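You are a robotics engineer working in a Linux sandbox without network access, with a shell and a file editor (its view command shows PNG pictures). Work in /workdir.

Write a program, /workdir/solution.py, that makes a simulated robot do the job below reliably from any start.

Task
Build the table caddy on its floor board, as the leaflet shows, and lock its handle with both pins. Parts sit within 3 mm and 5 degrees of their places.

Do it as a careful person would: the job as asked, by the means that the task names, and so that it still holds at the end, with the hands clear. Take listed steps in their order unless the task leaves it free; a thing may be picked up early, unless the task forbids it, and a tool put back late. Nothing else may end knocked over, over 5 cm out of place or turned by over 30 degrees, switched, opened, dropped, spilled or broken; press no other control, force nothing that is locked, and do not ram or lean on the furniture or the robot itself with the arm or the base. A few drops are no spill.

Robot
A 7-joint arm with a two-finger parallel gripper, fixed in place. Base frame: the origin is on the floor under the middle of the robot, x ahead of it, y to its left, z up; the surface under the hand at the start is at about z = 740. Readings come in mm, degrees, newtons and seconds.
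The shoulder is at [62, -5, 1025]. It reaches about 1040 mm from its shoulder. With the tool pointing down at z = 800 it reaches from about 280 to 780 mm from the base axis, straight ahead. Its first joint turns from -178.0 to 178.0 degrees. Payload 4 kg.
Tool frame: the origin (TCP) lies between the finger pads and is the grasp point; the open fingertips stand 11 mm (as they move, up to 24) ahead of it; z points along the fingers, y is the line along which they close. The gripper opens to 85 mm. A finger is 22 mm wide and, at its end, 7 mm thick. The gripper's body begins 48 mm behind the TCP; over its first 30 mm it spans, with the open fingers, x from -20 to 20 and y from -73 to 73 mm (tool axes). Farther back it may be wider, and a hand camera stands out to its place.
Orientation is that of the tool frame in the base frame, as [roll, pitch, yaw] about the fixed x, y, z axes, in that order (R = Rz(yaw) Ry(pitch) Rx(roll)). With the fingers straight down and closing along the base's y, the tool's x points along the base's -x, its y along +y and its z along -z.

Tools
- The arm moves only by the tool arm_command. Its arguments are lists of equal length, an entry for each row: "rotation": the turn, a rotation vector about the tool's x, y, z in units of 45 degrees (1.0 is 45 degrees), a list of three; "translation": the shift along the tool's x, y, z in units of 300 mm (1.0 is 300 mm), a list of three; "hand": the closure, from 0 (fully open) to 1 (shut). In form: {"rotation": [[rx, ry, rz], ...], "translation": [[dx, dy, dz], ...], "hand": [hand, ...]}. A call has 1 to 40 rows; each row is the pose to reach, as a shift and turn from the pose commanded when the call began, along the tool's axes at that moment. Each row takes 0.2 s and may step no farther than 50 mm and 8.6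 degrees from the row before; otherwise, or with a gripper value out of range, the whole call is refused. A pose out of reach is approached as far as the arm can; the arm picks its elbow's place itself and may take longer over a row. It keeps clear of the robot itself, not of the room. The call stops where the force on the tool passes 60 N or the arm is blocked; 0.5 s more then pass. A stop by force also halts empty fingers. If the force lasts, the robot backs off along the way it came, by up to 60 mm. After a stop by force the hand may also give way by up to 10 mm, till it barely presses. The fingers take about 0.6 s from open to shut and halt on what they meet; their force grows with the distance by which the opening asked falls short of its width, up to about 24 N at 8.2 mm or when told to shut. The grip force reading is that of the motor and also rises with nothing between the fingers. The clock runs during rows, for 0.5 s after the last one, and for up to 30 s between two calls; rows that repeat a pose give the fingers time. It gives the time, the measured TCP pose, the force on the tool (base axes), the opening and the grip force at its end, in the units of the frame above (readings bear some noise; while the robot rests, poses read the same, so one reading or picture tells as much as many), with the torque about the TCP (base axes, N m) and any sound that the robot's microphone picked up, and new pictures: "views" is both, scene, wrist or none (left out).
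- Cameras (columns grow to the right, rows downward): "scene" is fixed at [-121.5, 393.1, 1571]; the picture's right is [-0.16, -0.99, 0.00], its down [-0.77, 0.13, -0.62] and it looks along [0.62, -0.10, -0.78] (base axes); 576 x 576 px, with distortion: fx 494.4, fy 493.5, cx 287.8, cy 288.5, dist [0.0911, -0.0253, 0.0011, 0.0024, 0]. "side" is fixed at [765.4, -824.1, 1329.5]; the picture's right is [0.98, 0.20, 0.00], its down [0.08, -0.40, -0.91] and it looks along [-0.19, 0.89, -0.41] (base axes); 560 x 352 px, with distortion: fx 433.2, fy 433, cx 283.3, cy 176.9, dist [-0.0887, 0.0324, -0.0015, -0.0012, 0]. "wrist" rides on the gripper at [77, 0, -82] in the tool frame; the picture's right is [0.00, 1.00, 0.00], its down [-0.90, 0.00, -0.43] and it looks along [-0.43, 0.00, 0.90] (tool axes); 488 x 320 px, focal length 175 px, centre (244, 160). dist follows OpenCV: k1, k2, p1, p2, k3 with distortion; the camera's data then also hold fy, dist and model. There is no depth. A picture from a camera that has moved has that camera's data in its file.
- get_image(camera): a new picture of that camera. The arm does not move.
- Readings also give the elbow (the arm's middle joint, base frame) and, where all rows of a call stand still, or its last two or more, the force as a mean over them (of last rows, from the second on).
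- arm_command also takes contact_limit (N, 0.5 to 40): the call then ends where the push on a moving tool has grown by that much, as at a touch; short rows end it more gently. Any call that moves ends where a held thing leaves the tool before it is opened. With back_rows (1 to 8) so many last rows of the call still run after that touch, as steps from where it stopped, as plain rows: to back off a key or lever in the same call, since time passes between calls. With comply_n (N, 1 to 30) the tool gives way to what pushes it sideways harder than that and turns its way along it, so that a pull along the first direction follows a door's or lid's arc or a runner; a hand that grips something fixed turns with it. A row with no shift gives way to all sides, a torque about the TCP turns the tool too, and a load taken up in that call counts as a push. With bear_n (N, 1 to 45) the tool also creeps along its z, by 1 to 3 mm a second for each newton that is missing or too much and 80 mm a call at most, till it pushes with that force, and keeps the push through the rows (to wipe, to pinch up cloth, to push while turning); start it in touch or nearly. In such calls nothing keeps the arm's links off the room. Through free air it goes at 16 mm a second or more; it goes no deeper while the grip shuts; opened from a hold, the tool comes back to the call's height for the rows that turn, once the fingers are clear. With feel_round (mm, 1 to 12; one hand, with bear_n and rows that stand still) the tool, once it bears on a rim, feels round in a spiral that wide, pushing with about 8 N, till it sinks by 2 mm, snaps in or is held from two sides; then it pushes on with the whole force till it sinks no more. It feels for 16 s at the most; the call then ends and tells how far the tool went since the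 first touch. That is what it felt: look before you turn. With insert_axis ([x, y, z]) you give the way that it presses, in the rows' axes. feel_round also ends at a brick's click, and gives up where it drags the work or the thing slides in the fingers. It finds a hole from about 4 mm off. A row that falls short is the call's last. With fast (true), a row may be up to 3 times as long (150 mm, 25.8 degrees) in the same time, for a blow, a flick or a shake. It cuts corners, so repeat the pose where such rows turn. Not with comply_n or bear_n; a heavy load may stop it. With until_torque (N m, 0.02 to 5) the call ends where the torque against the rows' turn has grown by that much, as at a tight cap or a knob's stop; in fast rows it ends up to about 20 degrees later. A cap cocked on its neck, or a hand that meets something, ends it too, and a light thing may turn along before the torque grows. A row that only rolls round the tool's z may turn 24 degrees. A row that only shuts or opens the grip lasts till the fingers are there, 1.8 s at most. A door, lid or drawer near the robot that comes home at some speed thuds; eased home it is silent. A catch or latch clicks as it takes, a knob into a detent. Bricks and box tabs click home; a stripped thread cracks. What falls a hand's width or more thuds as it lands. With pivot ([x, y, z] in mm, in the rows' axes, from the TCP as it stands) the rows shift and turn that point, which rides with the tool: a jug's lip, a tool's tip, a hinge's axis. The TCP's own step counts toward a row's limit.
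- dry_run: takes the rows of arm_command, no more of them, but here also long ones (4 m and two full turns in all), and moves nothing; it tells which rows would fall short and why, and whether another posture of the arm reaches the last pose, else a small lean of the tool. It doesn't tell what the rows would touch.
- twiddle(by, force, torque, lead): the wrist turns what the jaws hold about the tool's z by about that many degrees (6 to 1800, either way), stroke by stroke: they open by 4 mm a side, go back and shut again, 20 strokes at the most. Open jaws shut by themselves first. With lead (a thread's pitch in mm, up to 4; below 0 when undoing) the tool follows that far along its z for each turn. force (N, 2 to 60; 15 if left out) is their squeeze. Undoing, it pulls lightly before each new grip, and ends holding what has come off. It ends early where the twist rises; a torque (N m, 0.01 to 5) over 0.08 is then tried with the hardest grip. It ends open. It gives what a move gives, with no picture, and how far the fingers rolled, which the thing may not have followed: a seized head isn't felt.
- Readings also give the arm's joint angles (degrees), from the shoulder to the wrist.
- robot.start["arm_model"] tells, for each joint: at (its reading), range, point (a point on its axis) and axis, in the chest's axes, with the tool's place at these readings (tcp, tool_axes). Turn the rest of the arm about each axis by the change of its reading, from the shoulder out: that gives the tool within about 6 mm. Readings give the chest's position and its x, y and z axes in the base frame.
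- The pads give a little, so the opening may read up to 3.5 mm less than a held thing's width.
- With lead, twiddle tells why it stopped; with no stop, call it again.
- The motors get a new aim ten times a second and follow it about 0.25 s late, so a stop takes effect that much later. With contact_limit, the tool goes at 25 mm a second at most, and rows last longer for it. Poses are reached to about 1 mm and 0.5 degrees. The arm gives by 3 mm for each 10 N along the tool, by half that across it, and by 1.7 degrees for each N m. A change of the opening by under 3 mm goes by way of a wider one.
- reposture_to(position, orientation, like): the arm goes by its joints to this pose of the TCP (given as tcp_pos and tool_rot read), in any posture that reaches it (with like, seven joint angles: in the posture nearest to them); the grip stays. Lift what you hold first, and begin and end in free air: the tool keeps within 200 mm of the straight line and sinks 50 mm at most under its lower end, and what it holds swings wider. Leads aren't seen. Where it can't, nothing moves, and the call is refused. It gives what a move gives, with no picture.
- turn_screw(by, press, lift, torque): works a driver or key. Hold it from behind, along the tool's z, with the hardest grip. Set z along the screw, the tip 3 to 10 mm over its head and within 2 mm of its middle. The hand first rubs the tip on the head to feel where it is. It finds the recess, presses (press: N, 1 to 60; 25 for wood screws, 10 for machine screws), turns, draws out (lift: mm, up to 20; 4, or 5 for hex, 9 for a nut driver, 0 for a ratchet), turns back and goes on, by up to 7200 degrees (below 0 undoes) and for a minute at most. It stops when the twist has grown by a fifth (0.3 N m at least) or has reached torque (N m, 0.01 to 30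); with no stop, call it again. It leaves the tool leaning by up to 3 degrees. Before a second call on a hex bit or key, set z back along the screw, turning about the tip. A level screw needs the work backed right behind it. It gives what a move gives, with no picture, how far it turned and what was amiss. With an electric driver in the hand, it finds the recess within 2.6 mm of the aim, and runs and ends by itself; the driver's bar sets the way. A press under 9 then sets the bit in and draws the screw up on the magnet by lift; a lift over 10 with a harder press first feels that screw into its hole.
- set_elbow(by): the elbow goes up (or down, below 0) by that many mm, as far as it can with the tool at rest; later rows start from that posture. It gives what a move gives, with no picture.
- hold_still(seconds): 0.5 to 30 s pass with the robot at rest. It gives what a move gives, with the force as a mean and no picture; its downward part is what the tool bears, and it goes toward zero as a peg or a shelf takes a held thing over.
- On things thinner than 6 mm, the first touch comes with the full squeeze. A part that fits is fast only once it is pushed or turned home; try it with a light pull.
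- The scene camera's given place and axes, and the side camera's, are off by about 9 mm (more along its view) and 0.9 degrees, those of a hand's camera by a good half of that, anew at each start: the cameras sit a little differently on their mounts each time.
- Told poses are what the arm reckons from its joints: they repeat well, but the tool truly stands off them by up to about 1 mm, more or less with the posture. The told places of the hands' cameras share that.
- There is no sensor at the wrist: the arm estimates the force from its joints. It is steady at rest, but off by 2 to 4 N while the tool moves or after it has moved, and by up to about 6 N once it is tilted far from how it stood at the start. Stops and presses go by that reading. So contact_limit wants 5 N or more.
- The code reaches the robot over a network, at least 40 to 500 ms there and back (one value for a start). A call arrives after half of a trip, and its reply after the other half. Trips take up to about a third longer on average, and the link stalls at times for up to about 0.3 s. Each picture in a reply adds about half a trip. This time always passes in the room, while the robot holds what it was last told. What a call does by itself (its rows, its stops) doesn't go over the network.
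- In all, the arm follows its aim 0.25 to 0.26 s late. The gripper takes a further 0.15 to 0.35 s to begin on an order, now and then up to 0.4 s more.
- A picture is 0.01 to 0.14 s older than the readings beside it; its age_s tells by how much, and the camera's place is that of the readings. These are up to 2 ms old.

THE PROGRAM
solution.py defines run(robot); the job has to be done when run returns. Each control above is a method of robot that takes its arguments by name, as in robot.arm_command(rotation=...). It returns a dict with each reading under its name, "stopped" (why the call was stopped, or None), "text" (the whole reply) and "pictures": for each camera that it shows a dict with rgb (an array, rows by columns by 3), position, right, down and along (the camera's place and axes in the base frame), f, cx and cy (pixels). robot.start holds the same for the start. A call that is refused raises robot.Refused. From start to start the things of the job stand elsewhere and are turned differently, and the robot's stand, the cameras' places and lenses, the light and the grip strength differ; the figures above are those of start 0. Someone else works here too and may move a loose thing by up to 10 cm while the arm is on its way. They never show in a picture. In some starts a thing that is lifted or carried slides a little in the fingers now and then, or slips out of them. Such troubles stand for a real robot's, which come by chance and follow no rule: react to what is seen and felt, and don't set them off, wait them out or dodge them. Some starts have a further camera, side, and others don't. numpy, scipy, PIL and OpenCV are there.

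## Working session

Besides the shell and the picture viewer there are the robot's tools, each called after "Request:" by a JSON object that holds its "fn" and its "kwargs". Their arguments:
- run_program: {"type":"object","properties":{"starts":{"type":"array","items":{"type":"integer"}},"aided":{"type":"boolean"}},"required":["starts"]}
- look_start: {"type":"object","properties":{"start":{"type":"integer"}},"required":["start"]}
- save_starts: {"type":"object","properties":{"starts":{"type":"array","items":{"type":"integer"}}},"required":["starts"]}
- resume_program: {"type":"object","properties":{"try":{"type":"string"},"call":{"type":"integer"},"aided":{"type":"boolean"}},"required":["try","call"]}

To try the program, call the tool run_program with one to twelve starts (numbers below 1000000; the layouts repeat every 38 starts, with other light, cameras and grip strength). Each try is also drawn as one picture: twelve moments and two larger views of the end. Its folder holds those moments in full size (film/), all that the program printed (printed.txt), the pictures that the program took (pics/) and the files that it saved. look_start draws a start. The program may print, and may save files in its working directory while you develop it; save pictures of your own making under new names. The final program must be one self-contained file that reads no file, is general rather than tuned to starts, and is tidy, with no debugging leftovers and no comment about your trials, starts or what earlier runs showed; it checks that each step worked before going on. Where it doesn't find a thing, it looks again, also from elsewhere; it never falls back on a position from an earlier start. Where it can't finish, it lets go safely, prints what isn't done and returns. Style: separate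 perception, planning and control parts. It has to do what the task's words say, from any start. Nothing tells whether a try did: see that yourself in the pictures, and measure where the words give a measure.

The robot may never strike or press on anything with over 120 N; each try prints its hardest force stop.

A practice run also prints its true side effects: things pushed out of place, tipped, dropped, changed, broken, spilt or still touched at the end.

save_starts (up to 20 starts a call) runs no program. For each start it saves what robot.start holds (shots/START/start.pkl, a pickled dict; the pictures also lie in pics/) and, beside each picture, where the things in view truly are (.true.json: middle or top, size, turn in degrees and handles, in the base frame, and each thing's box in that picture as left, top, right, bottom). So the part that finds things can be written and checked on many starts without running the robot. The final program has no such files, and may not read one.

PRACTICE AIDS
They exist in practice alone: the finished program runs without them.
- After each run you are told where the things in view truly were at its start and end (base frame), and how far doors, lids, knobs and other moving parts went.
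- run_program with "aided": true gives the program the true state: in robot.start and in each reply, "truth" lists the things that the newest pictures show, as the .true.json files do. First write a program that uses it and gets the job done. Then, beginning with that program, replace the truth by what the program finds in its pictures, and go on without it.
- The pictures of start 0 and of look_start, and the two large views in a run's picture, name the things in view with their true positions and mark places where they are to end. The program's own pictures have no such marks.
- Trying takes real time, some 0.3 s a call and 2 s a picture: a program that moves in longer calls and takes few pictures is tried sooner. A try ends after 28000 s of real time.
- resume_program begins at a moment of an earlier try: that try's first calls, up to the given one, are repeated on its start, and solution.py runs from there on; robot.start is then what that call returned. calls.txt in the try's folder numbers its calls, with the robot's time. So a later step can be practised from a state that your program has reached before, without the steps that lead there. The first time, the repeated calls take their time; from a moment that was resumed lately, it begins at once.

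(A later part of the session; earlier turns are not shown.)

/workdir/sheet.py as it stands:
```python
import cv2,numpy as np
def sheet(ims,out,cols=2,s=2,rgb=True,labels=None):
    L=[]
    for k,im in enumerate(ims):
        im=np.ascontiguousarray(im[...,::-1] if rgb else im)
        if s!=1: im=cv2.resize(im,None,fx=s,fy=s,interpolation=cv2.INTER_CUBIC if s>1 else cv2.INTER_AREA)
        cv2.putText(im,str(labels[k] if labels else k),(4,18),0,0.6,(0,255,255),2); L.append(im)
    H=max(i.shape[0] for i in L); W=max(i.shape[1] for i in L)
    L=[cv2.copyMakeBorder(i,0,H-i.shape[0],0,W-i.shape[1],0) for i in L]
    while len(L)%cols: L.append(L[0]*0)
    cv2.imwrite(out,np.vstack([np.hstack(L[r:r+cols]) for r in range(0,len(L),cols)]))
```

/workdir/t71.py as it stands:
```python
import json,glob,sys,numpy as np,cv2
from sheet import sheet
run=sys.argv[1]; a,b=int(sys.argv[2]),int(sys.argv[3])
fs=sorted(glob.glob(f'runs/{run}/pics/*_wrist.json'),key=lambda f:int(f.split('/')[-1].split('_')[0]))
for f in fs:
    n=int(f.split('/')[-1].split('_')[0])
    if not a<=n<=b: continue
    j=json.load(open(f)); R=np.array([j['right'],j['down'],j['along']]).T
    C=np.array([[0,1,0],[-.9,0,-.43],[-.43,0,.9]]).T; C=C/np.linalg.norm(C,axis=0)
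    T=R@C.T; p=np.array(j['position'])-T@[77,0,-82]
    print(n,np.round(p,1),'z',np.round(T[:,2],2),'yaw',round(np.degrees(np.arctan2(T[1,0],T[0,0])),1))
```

View /workdir/v/a604.png

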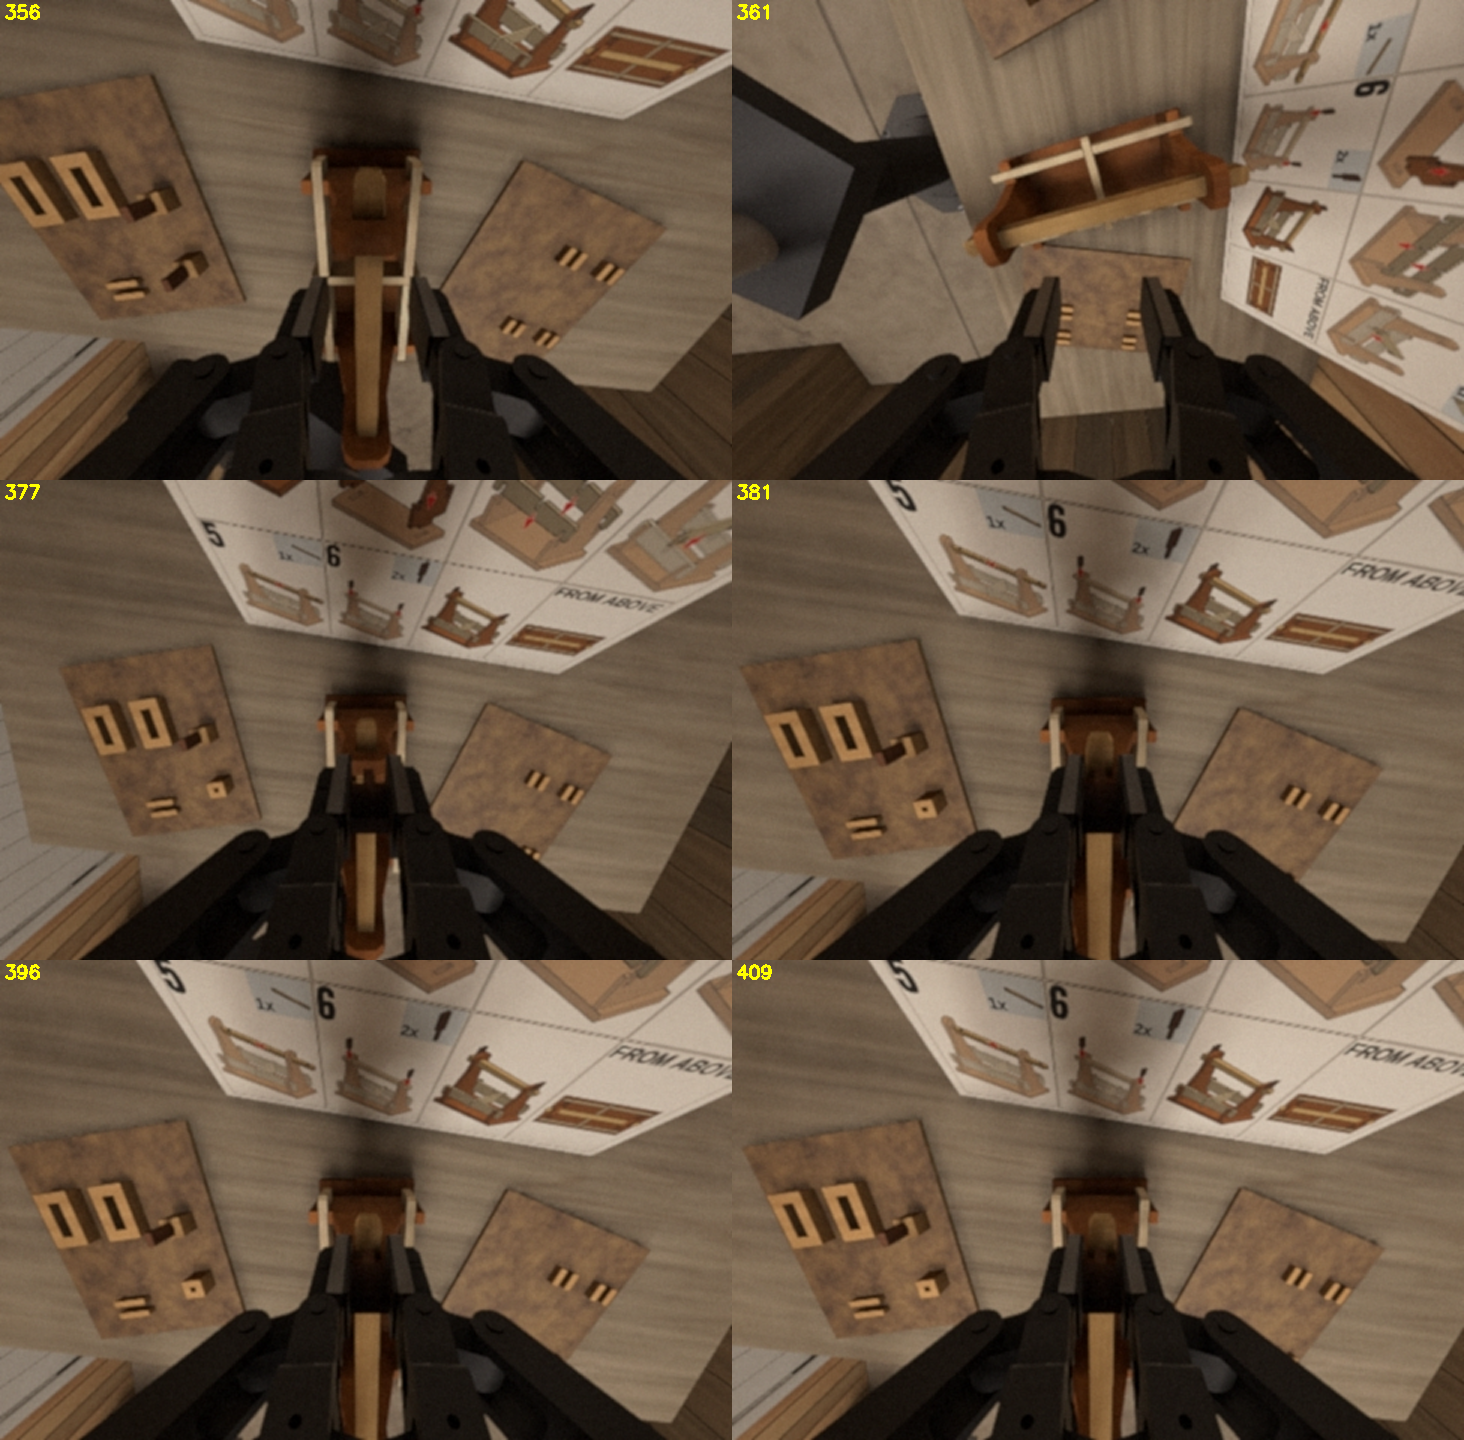

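```bash
cd /workdir && cat src/a_models.py | sed -n 1,413p
```

```text
"""Builds the table caddy: end boards, side rails, divider, handle bar and two pins.

Sections: geometry, models of the parts and of the hand, perception, planning, control, the job.
Lengths are in mm and angles in degrees; a pose is a 4 x 4 matrix in the robot's base frame.
"""
import collections
import contextlib
import functools
import itertools

import cv2
import numpy as np
from scipy.spatial import cKDTree
from scipy.spatial.transform import Rotation

# ======================================================================================
# Geometry
# ======================================================================================

X, Y, Z = np.eye(3)


def turn(vector):
    """Rotation matrix of a rotation vector in degrees."""
    return Rotation.from_rotvec(np.asarray(vector, float), degrees=True).as_matrix()


def turn_vector(matrix):
    return Rotation.from_matrix(matrix).as_rotvec(degrees=True)


def pose(position=(0, 0, 0), rotation=None):
    result = np.eye(4)
    result[:3, 3] = position
    if rotation is not None:
        result[:3, :3] = rotation
    return result


def flat(x, y, z, yaw=0.0):
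    return pose((x, y, z), turn(Z * yaw))


def inverse(frame):
    return pose(-frame[:3, :3].T @ frame[:3, 3], frame[:3, :3].T)


def apply(frame, points):
    return np.asarray(points, float) @ frame[:3, :3].T + frame[:3, 3]


def shifted(frame, offset):
    return pose(frame[:3, 3] + offset, frame[:3, :3])


def unit(vector):
    return vector / np.maximum(np.linalg.norm(vector, axis=-1, keepdims=True), 1e-9)


def bearing(vector):
    return np.degrees(np.arctan2(vector[1], vector[0]))


def wrap(angle):
    return (angle + 180.0) % 360.0 - 180.0


def gap(first, second):
    """Distance and angle between two poses."""
    return (np.linalg.norm(first[:3, 3] - second[:3, 3]),
            np.linalg.norm(turn_vector(first[:3, :3].T @ second[:3, :3])))


def in_pad_plane(change):
    """What is left of a change of pose, in the tool's axes, once flat pads have closed on the thing."""
    return pose(change[:3, 3] * (1, 0, 1), turn(turn_vector(change[:3, :3]) * Y))


class Boxes:
    """A set of oriented boxes, for lines of sight and for clearances."""

    def __init__(self, centre, half, axes):
        self.centre = np.reshape(centre, (-1, 3)).astype(float)
        self.half = np.reshape(half, (-1, 3)).astype(float)
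        self.axes = np.reshape(axes, (-1, 3, 3)).astype(float)

    @staticmethod
    def span(x, y, z):
        limits = np.sort(np.array([x, y, z], float))
        return Boxes(limits.mean(1), (limits[:, 1] - limits[:, 0]) / 2, np.eye(3))

    @staticmethod
    def beam(start, end, side, half_side, half_other, overhang=0.0):
        """A box from one point to another, with one of its cross axes along `side`."""
        start, end = np.asarray(start, float), np.asarray(end, float)
        along = unit(end - start)
        other = unit(np.cross(along, side))
        axes = np.column_stack([np.cross(other, along), other, along])
        return Boxes((start + end) / 2, (half_side, half_other, np.linalg.norm(end - start) / 2 + overhang), axes)

    @staticmethod
    def join(sets):
        sets = list(sets)
        if not sets:
            return Boxes([], [], [])
        return Boxes(*(np.concatenate([getattr(s, name) for s in sets]) for name in ("centre", "half", "axes")))

    def subset(self, chosen):
        return Boxes(self.centre[chosen], self.half[chosen], self.axes[chosen])

    def moved(self, frame):
        return Boxes(apply(frame, self.centre), self.half, frame[:3, :3] @ self.axes)

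    def grown(self, margin):
        return Boxes(self.centre, self.half + margin, self.axes)

    def corners(self):
        signs = np.array(list(itertools.product((-1, 1), repeat=3)))
        return (self.centre[:, None] + np.einsum("bij,bkj->bki", self.axes, signs * self.half[:, None])).reshape(-1, 3)

    def distance_to(self, points):
        """Signed distance of each point to the nearest box (negative inside)."""
        excess = np.abs(np.einsum("pbi,bij->pbj", points[:, None] - self.centre, self.axes)) - self.half
        return (np.linalg.norm(np.maximum(excess, 0), axis=2) + np.minimum(excess.max(2), 0)).min(1)

    def hide(self, eye, points):
        """For each point, whether a box lies between it and the eye."""
        hidden = np.zeros(len(points), bool)
        rays = points - eye
        length = np.linalg.norm(rays, axis=1)
        offset = self.centre - eye
        along = offset @ (rays / length[:, None]).T
        radius = np.linalg.norm(self.half, axis=1)[:, None]
        near = ((offset ** 2).sum(1)[:, None] - along ** 2 < radius ** 2) & (along - radius < length)
        box, ray = np.nonzero(near)
        origin = np.einsum("bi,bij->bj", -offset, self.axes)[box]
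        step = np.einsum("ni,nij->nj", rays[ray], self.axes[box])
        step[np.abs(step) < 1e-9] = 1e-9
        first, second = (-self.half[box] - origin) / step, (self.half[box] - origin) / step
        enter, leave = np.minimum(first, second).max(1), np.maximum(first, second).min(1)
        hidden[ray[(enter < leave) & (enter < 1 - 0.5 / length[ray]) & (leave > 0)]] = True
        return hidden

    def clearance(self, other, enough=40.0):
        """A lower bound of the distance between two sets (separating axes), capped at `enough`."""
        offset = other.centre - self.centre[:, None]
        reach = np.linalg.norm(self.half, axis=1)[:, None] + np.linalg.norm(other.half, axis=1)
        i, j = np.nonzero(np.linalg.norm(offset, axis=2) - reach < enough)
        if len(i) == 0:
            return enough
        a, b = self.axes[i].transpose(0, 2, 1), other.axes[j].transpose(0, 2, 1)
        crossed = np.cross(a[:, :, None], b[:, None]).reshape(-1, 9, 3)
        size = np.linalg.norm(crossed, axis=2, keepdims=True)
        axes = np.concatenate([a, b, np.where(size > 0.05, crossed / np.maximum(size, 0.05), a[:, :1])], axis=1)
        apart = (np.abs(axes @ offset[i, j][..., None]) - np.abs(axes @ self.axes[i]) @ self.half[i][..., None]
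                 - np.abs(axes @ other.axes[j]) @ other.half[j][..., None])
        return min(enough, apart.max(1).min())


# ======================================================================================
# Models
# ======================================================================================

TABLE_Z = 740.0
TABLE = Boxes.span((-2000, 2000), (-2000, 2000), (TABLE_Z - 50, TABLE_Z))
SLOT_X = 95.0          # end boards from the middle of the floor
RAIL_Y = 42.0          # side rails from the middle of the floor
RAIL_Z = 42.0          # middle of rails and divider above the floor
HOLE_Z = 145.0         # the handle's axis above the floor
END_TOP = 171.0
TENON = 15.4
LAP = 18.0             # the depth of each of two notches that cross
PIN_X = 106.0          # pin holes from the middle of the handle bar
PIN_SHANK = 24.0
PIN_HEAD = 32.0
LEAFLET_LEAN = 28.5
LEAFLET_HEIGHT = 301.0


class Shape:
    """A rigid thing: its edges (two ends, two face normals), its solid boxes and its wood."""

    def __init__(self, wood, edges, boxes, twins=()):
        self.wood = wood
        self.edges = np.array(edges, float).reshape(-1, 4, 3)
        self.boxes = Boxes.join(boxes)
        self.twins = [np.eye(4)] + [pose(rotation=turn(axis * 180)) for axis in twins]
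        self.corners = self.boxes.corners()
        self.low, self.high = self.corners.min(0), self.corners.max(0)
        self.middle = (self.low + self.high) / 2
        self.long_axis = np.eye(3)[np.argmax(self.high - self.low)]


def prism_edges(outline, half, frame=np.eye(4)):
    """Edges of an x-z outline (anticlockwise; clockwise for a hole) drawn out along y."""
    points = np.array([(x, 0.0, z) for x, z in outline])
    following = np.roll(points, -1, axis=0)
    normals = unit(np.cross(Y, following - points))
    edges = []
    for i, (a, b, normal) in enumerate(zip(points, following, normals)):
        edges += [(a + side * half * Y, b + side * half * Y, normal, side * Y) for side in (-1, 1)]
        if normal @ normals[i - 1] < 0.9:
            edges.append((a - half * Y, a + half * Y, normal, normals[i - 1]))
    return [(*apply(frame, edge[:2]), *(np.array(edge[2:]) @ frame[:3, :3].T)) for edge in edges]


def post_edges(rings, frame=np.eye(4)):
    """Edges of a stack of rectangles (half x, half y, z), lowest first."""
    signs = np.array([(1, -1), (1, 1), (-1, 1), (-1, -1)])
    points = np.array([[(sx * hx, sy * hy, z) for sx, sy in signs] for hx, hy, z in rings], float)
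    sides = unit(np.cross(np.roll(points, -1, axis=1)[:-1] - points[:-1], points[1:] - points[:-1]))
    faces = np.concatenate([np.tile(-Z, (1, 4, 1)), sides, np.tile(Z, (1, 4, 1))])
    edges = []
    for level, i in itertools.product(range(len(rings)), range(4)):
        edges.append((points[level, i], points[level, (i + 1) % 4], faces[level, i], faces[level + 1, i]))
        if level:
            edges.append((points[level - 1, i], points[level, i], faces[level, i], faces[level, i - 1]))
    return [(*apply(frame, edge[:2]), *(np.array(edge[2:]) @ frame[:3, :3].T)) for edge in edges]


def mirrored(right_half):
    return list(right_half) + [(-x, z) for x, z in reversed(right_half)]


def opening(x, z, half_x, half_z):
    return [(x - half_x, z - half_z), (x - half_x, z + half_z), (x + half_x, z + half_z), (x + half_x, z - half_z)]


def both_sides(x, y, z):
    return [Boxes.span(np.multiply(x, side), y, z) for side in (-1, 1)]


def floor_shape():
    """Origin in the middle of the top face; x is the long way."""
    lying = pose((0, 0, -8), turn(X * 90))
    edges = prism_edges(mirrored([(120, -56), (120, 56)]), 8, lying)
    for side in (-1, 1):
        rim = prism_edges(opening(side * SLOT_X, 0, 6.3, 20.3), 8, lying)
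        edges += [edge for edge in rim if min(edge[0][2], edge[1][2]) > -1]
    z = (-16, 0)
    boxes = [Boxes.span((-88.7, 88.7), (-56, 56), z), Boxes.span((-120, 120), (20.3, 56), z),
             Boxes.span((-120, 120), (-56, -20.3), z), *both_sides((101.3, 120), (-56, 56), z)]
    return Shape("orange", edges, boxes, [Z])


def end_board_shape():
    """Origin in the middle of the shoulder line above the tenon; y is the thickness."""
    outline = mirrored([(20, -TENON), (20, 0), (56, 0), (56, 60), (47.4, 60), (46.35, 59), (46.35, 42), (37.65, 42),
                        (37.65, 59), (36.6, 60), (33, 60), (20, 115), (20, 158), (17, 166), (10, END_TOP)])
    edges = [edge for edge in prism_edges(outline, 6) if max(edge[0][2], edge[1][2]) > -0.1
             and min(edge[0][2], edge[1][2]) > -0.1]
    edges += post_edges([(19, 4.5, -TENON), (20, 6, 1.8 - TENON), (20, 6, 0)])[:-8]
    edges += [(np.array([sx * 20, sy * 6, 1.8 - TENON]), np.array([sx * 20, sy * 6, 0]), sx * X, sy * Y)
              for sx in (-1, 1) for sy in (-1, 1)]
    edges += prism_edges(opening(0, HOLE_Z, 8.5, 8.5), 6)
    y = (-6, 6)
    boxes = [Boxes.span((-20, 20), y, (1.8 - TENON, HOLE_Z - 8.5)), Boxes.span((-19, 19), (-4.5, 4.5), (-TENON, 0)),
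             Boxes.span((-56, 56), y, (0, 42)), Boxes.span((-37.6, 37.6), y, (42, 59.6)),
             Boxes.span((-16.5, 16.5), y, (HOLE_Z + 8.5, 166)), Boxes.span((-10, 10), y, (166, END_TOP)),
             *both_sides((46.4, 56), y, (42, 59.8)), *both_sides((8.5, 20), y, (HOLE_Z - 8.5, 158.5))]
    boxes += [Boxes.beam((side * 26.2, 0, 58.4), (side * 13.2, 0, 113.4), Y, 6, 7) for side in (-1, 1)]
    return Shape("orange", edges, boxes, [Z])


def slat_shape(half_length, notch_x, notch_half, top_notch):
    """A side rail or the divider. Origin in its middle; y is the thickness; the two notches face down."""
    inner, outer = notch_x - notch_half, notch_x + notch_half
    half = [(inner - 1.2, -18), (inner, -16.8), (inner, 0), (outer, 0), (outer, -16.8), (outer + 1.2, -18),
            (half_length, -18), (half_length, 14), (half_length - 4, 18)]
    if top_notch:
        half += [(top_notch + 1.2, 18), (top_notch, 16.8), (top_notch, 0)]
    y = (-4, 4)
    boxes = [Boxes.span((-inner, inner), y, (-18, 0)), *both_sides((outer, half_length), y, (-18, 14)),
             *both_sides((top_notch + 0.6 if top_notch else 0, half_length - 3.8), y, (0, 18))]
    return Shape("pale", prism_edges(mirrored(half), 4), boxes, [Z])


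def bar_shape():
    """Origin in its middle; x is the long way and the pin holes run along z."""
    edges = post_edges([(5.3, 5.3, -124.9), (8, 8, -120), (8, 8, 120), (5.3, 5.3, 124.9)], pose(rotation=turn(Y * 90)))
    for side in (-1, 1):
        rim = prism_edges(opening(side * PIN_X, 0, 3.3, 3.3), 8, pose(rotation=turn(X * 90)))
        edges += [edge for edge in rim if abs(edge[0][2] - edge[1][2]) < 1]
    boxes = [Boxes.span((-120, 120), (-8, 8), (-8, 8)), Boxes.span((-124.9, 124.9), (-5.3, 5.3), (-5.3, 5.3))]
    return Shape("yellow", edges, boxes, [X, Y, Z])


def pin_shape():
    """Origin under the head; y is the thickness. Its edges are rounded, so it looks a little smaller than it is."""
    tip, taper = 0.3 - PIN_SHANK, 4 - PIN_SHANK
    edges = post_edges([(7.5, 3.5, 0.5), (7.5, 3.5, PIN_HEAD - 0.5)])
    edges += [edge for edge in post_edges([(1.4, 1.4, tip), (2.65, 2.65, taper), (2.65, 2.65, 0)])
              if min(edge[0][2], edge[1][2]) < -1]
    boxes = [Boxes.span((-7.5, 7.5), (-3.5, 3.5), (0.5, PIN_HEAD - 0.5)),
             Boxes.span((-2.65, 2.65), (-2.65, 2.65), (taper, 0.5)), Boxes.span((-1.4, 1.4), (-1.4, 1.4), (tip, 0))]
    return Shape("dark", edges, boxes, [Z])


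def parts_board_shape(holders, pockets=()):
    """Origin in the middle of the board's top.

    Holders are blocks (x, y, half x, half y, height); `pockets` has the half sizes of the first ones' hollows.
    """
    edges = post_edges([(105, 135, -9), (105, 135, 0)])
    boxes = [Boxes.span((-105, 105), (-135, 135), (-9, 0))]
    for (x, y, half_x, half_y, height), pocket in itertools.zip_longest(holders, pockets):
        edges += post_edges([(half_x, half_y, 0), (half_x, half_y, height)], pose((x, y, 0)))[4:]
        walls = [Boxes.span((-half_x, half_x), (-half_y, half_y), (0, height))]
        if pocket:
            walls = both_sides((pocket[0], half_x), (-half_y, half_y), (0, height))
            walls += [Boxes.span((-half_x, half_x), (side * pocket[1], side * half_y), (0, height)) for side in (-1, 1)]
        boxes.append(Boxes.join(walls).moved(pose((x, y, 0))))
    return Shape("board", edges, boxes)


def leaflet_shape():
    """Origin in the middle of the sheet's lower edge; the sheet leans back toward +y."""
    leaning = pose(rotation=turn(X * -LEAFLET_LEAN))
    edges = post_edges([(210, 0.5, 0), (210, 0.5, LEAFLET_HEIGHT)], leaning)
    edges = [edge for edge in edges if min(apply(inverse(leaning), edge[:2])[:, 1]) < 0]
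    return Shape("paper", edges, [Boxes.span((-210, 210), (-0.5, 0.5), (0, LEAFLET_HEIGHT)).moved(leaning)])


FLOOR = floor_shape()
END_BOARD = end_board_shape()
RAIL = slat_shape(116, SLOT_X, 6.35, 4.35)
DIVIDER = slat_shape(56, RAIL_Y, 4.35, 0)
BAR = bar_shape()
PIN = pin_shape()
LEAFLET = leaflet_shape()

# In the leaflet's frame: the table top, and the wall shelf over it with whatever stands beyond the table's two ends.
TABLE_TOP = Boxes.span((-600, 600), (-400, 250), (-1, 1))
SURROUNDINGS = Boxes.join([Boxes.span((-900, 900), (-150, 300), (678, 850)),
                           *both_sides((680, 900), (-900, 300), (0, 850))])

END_KIT = parts_board_shape([(-60, 45, 18.9, 33, 17.9), (5, 45, 18.9, 33, 17.9), (70, -60, 11.7, 11.7, 26),
                             (70, 20, 11.7, 11.7, 26), (-30, -93.8, 20, 4, 12), (-30, -76.2, 20, 4, 12)],
                            [(6.9, 21), (6.9, 21), (3.7, 3.7), (3.7, 3.7)])
RAIL_KIT = parts_board_shape([(x + side * 8.8, y, 4, 12, 12) for x in (15, 73) for y in (-60, 60) for side in (-1, 1)])
KITS = {"end kit": END_KIT, "rail kit": RAIL_KIT}

# Each part: its shape, the board that it is delivered on and its place there.
PARTS = {
    "end board 1": (END_BOARD, "end kit", flat(5, 45, 17.9, 90)),
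    "end board 2": (END_BOARD, "end kit", flat(-60, 45, 17.9, 90)),
    "side rail 1": (RAIL, "rail kit", flat(15, 0, 18, 90)),
    "side rail 2": (RAIL, "rail kit", flat(73, 0, 18, 90)),
    "divider": (DIVIDER, "end kit", flat(-30, -85, 18, 0)),
    "pin 1": (PIN, "end kit", flat(70, -60, 26, 90)),
    "pin 2": (PIN, "end kit", flat(70, 20, 26, 90)),
}

HOLDER_DEPTH = {END_BOARD: TENON, RAIL: 12.0, DIVIDER: 12.0, PIN: PIN_SHANK}

# Slots in which a slat can stand on end: the board, the slot's foot, its depth and how far the slat may lean in it.
STANDS = [*(("end kit", flat(x, 45, 0, 90), 18.0, 13) for x in (-60, 5)), ("end kit", flat(-30, -85, 0), 12.0, 5),
          *(("rail kit", flat(x, y, 0, 90), 12.0, 5) for x in (15, 73) for y in (-60, 60))]
STAND_DEPTH = max(stand[2] for stand in STANDS)

# Where the leaflet puts the parts: the pins in the handle bar's frame, the others in the floor board's.
SEATS = {
    END_BOARD: [flat(x, 0, 0, 90) for x in (-SLOT_X, SLOT_X)],
    RAIL: [flat(0, y, RAIL_Z) for y in (-RAIL_Y, RAIL_Y)],
    DIVIDER: [flat(0, 0, RAIL_Z, 90)],
    BAR: [flat(0, 0, HOLE_Z)],
    PIN: [flat(x, 0, 8, 90) for x in (-PIN_X, PIN_X)],
}
SEAT_DEPTH = {END_BOARD: TENON, RAIL: 2 * LAP, DIVIDER: 2 * LAP, PIN: PIN_SHANK}

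FULL_OPENING = 85.0
HAND_CAMERA = pose((77, 0, -82), turn(Y * -25.4))
HAND_CAMERA_FIELD = (0.88, 1.35)    # tangents of half the angles of its view, along its x and y


def fingertip(width):
    """How far the fingertips stand ahead of the TCP at this opening."""
    return np.sqrt(57.15 ** 2 - (width / 2 - 5.7) ** 2) - 32.9


@functools.lru_cache(64)
def finger_boxes(width):
    """The two pads with their backs, in the tool frame."""
    tip, inner = fingertip(width), width / 2
    boxes = []
    for side in (-1, 1):
        y = side * np.array([inner, inner + 6.5])
        boxes += [Boxes.span((-11, 11), y, (tip - 37.5, tip - 2.5)), Boxes.span((-8.5, 8.5), y, (tip - 3, tip)),
                  Boxes.span((-7.5, 7.5), side * np.array([inner + 6.5, inner + 13.5]), (tip - 45, tip - 6))]
    return Boxes.join(boxes)


@functools.lru_cache(64)
def palm_boxes(width):
    """The finger links, the gripper's body, its cameras and the wrist, in the tool frame."""
    tip, inner, share = fingertip(width), width / 2, width / FULL_OPENING
    boxes = [Boxes.span((-20, 20), (-24, 24), (-70, -48.5)), Boxes.span((-20, 20), (-43, 43), (-102, -64)),
             Boxes.span((-56, -34), (-18, 18), (-122, -83)), Boxes.span((35, 82), (-46, 46), (-170, -136)),
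             Boxes((84, 0, -97), (13, 14, 13), turn(Y * -25.4)), Boxes.beam((35, 0, -122), (72, 0, -107), Y, 8, 5)]
    for yaw in (0, 45):
        boxes += [Boxes((0, 0, -150), (36, 36, 50), turn(Z * yaw)), Boxes((0, 0, -280), (43, 43, 80), turn(Z * yaw))]
    for side in (-1, 1):
        joint, heel = (0, side * (inner + 7), tip - 43), (0, side * (inner + 25), tip - 50)
        knuckle = (0, side * (56 + 22 * share - 15 * share ** 2), -65 - 23 * share)
        boxes += [Boxes.beam((0, side * 12.7, -76), joint, X, 18, 6, 4), Boxes.beam(joint, heel, X, 14, 6, 3),
                  Boxes.beam(heel, knuckle, X, 14, 6.5, 6), Boxes.beam((0, side * 31, -84), knuckle, X, 8, 9)]
    return Boxes.join(boxes)


def hand_boxes(width):
    return Boxes.join([finger_boxes(width), palm_boxes(width)])
```

```bash
cd /workdir && python t71.py 039_start604 160 325; cat runs/039_start604/calls.txt | sed -n 170,200p | tr '\n' ';'
```

```text
160 [396.2 425.  905.4] z [ 0.  0. -1.] yaw 52.6
164 [395.2 424.2 909. ] z [ 0.01  0.02 -1.  ] yaw 53.1
168 [394.9 423.1 856.9] z [ 0.03  0.04 -1.  ] yaw 53.1
182 [393.5 422.6 857.5] z [ 0.02  0.03 -1.  ] yaw 53.1
187 [164.8 556.3 830.2] z [-0. -0. -1.] yaw 151.2
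199 [440.8 415.7 911.9] z [-0. -0. -1.] yaw 142.8
203 [441.1 415.7 859. ] z [-0.01  0.   -1.  ] yaw 142.8
207 [441.5 414.9 858.6] z [ 0.   -0.01 -1.  ] yaw 143.2
221 [441.2 415.7 860.3] z [-0. -0. -1.] yaw 142.7
226 [734.2  97.3 808.8] z [ 0.27  0.04 -0.96] yaw 25.4
238 [251.9 195.4 903.8] z [ 0.93 -0.37 -0.  ] yaw 68.4
242 [248.4 199.1 902.5] z [ 0.95 -0.32  0.  ] yaw 71.4
246 [258.4 214.4 901.8] z [ 0.95 -0.32  0.  ] yaw 71.4
252 [271.6 231.7 901.2] z [ 0.95 -0.31  0.  ] yaw 71.7
257 [284.9 252.3 906.3] z [ 0.95 -0.32 -0.01] yaw 71.6
261 [300.7 270.3 905.1] z [ 0.95 -0.32 -0.01] yaw 71.6
265 [314.  290.5 903.6] z [ 0.95 -0.32 -0.  ] yaw 71.3
269 [328.3 309.5 903.4] z [ 0.95 -0.32 -0.01] yaw 71.5
275 [332.5 316.2 903.9] z [ 0.95 -0.32 -0.01] yaw 71.5
281 [336.9 320.3 903.4] z [ 0.95 -0.32 -0.01] yaw 71.4
287 [339.2 324.7 901.8] z [ 0.95 -0.31 -0.  ] yaw 72.0
293 [295.1 332.5 903.1] z [ 0.95 -0.32  0.  ] yaw 71.5
298 [ 441.1  415.4 1039.6] z [ 0.  0. -1.] yaw -12.4
303 [427.5 394.7 959.3] z [ 0. -0. -1.] yaw 50.8
312 [428.4 393.9 918.1] z [ 0. -0. -1.] yaw 50.9
317 [440.8 414.9 915.2] z [-0.02 -0.03 -1.  ] yaw 52.9
321 [455.9 434.3 914.4] z [-0.02 -0.03 -1.  ] yaw 52.9
325 [460.2 439.9 914.2] z [-0.02 -0.03 -1.  ] yaw 52.9
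170 284.5 s arm_command;171 285.9 s arm_command;172 287.1 s arm_command;173 288.3 s arm_command;174 289.9 s arm_command;175 292.3 s arm_command;176 296.6 s arm_command;177 297.7 s hold_still;178 297.7 s get_image;179 297.9 s get_image;180 301.0 s arm_command;181 302.1 s hold_still;182 302.2 s get_image;183 302.4 s get_image;184 303.8 s arm_command;185 304.9 s hold_still;186 305.0 s get_image;187 305.1 s get_image;188 307.1 s arm_command;189 308.3 s arm_command;190 309.5 s arm_command;191 310.7 s arm_command;192 312.5 s arm_command;193 317.9 s arm_command;194 319.3 s arm_command;195 320.9 s arm_command;196 322.6 s arm_command;197 324.6 s arm_command;198 325.6 s hold_still;199 325.7 s get_image;200 325.9 s get_image;
```

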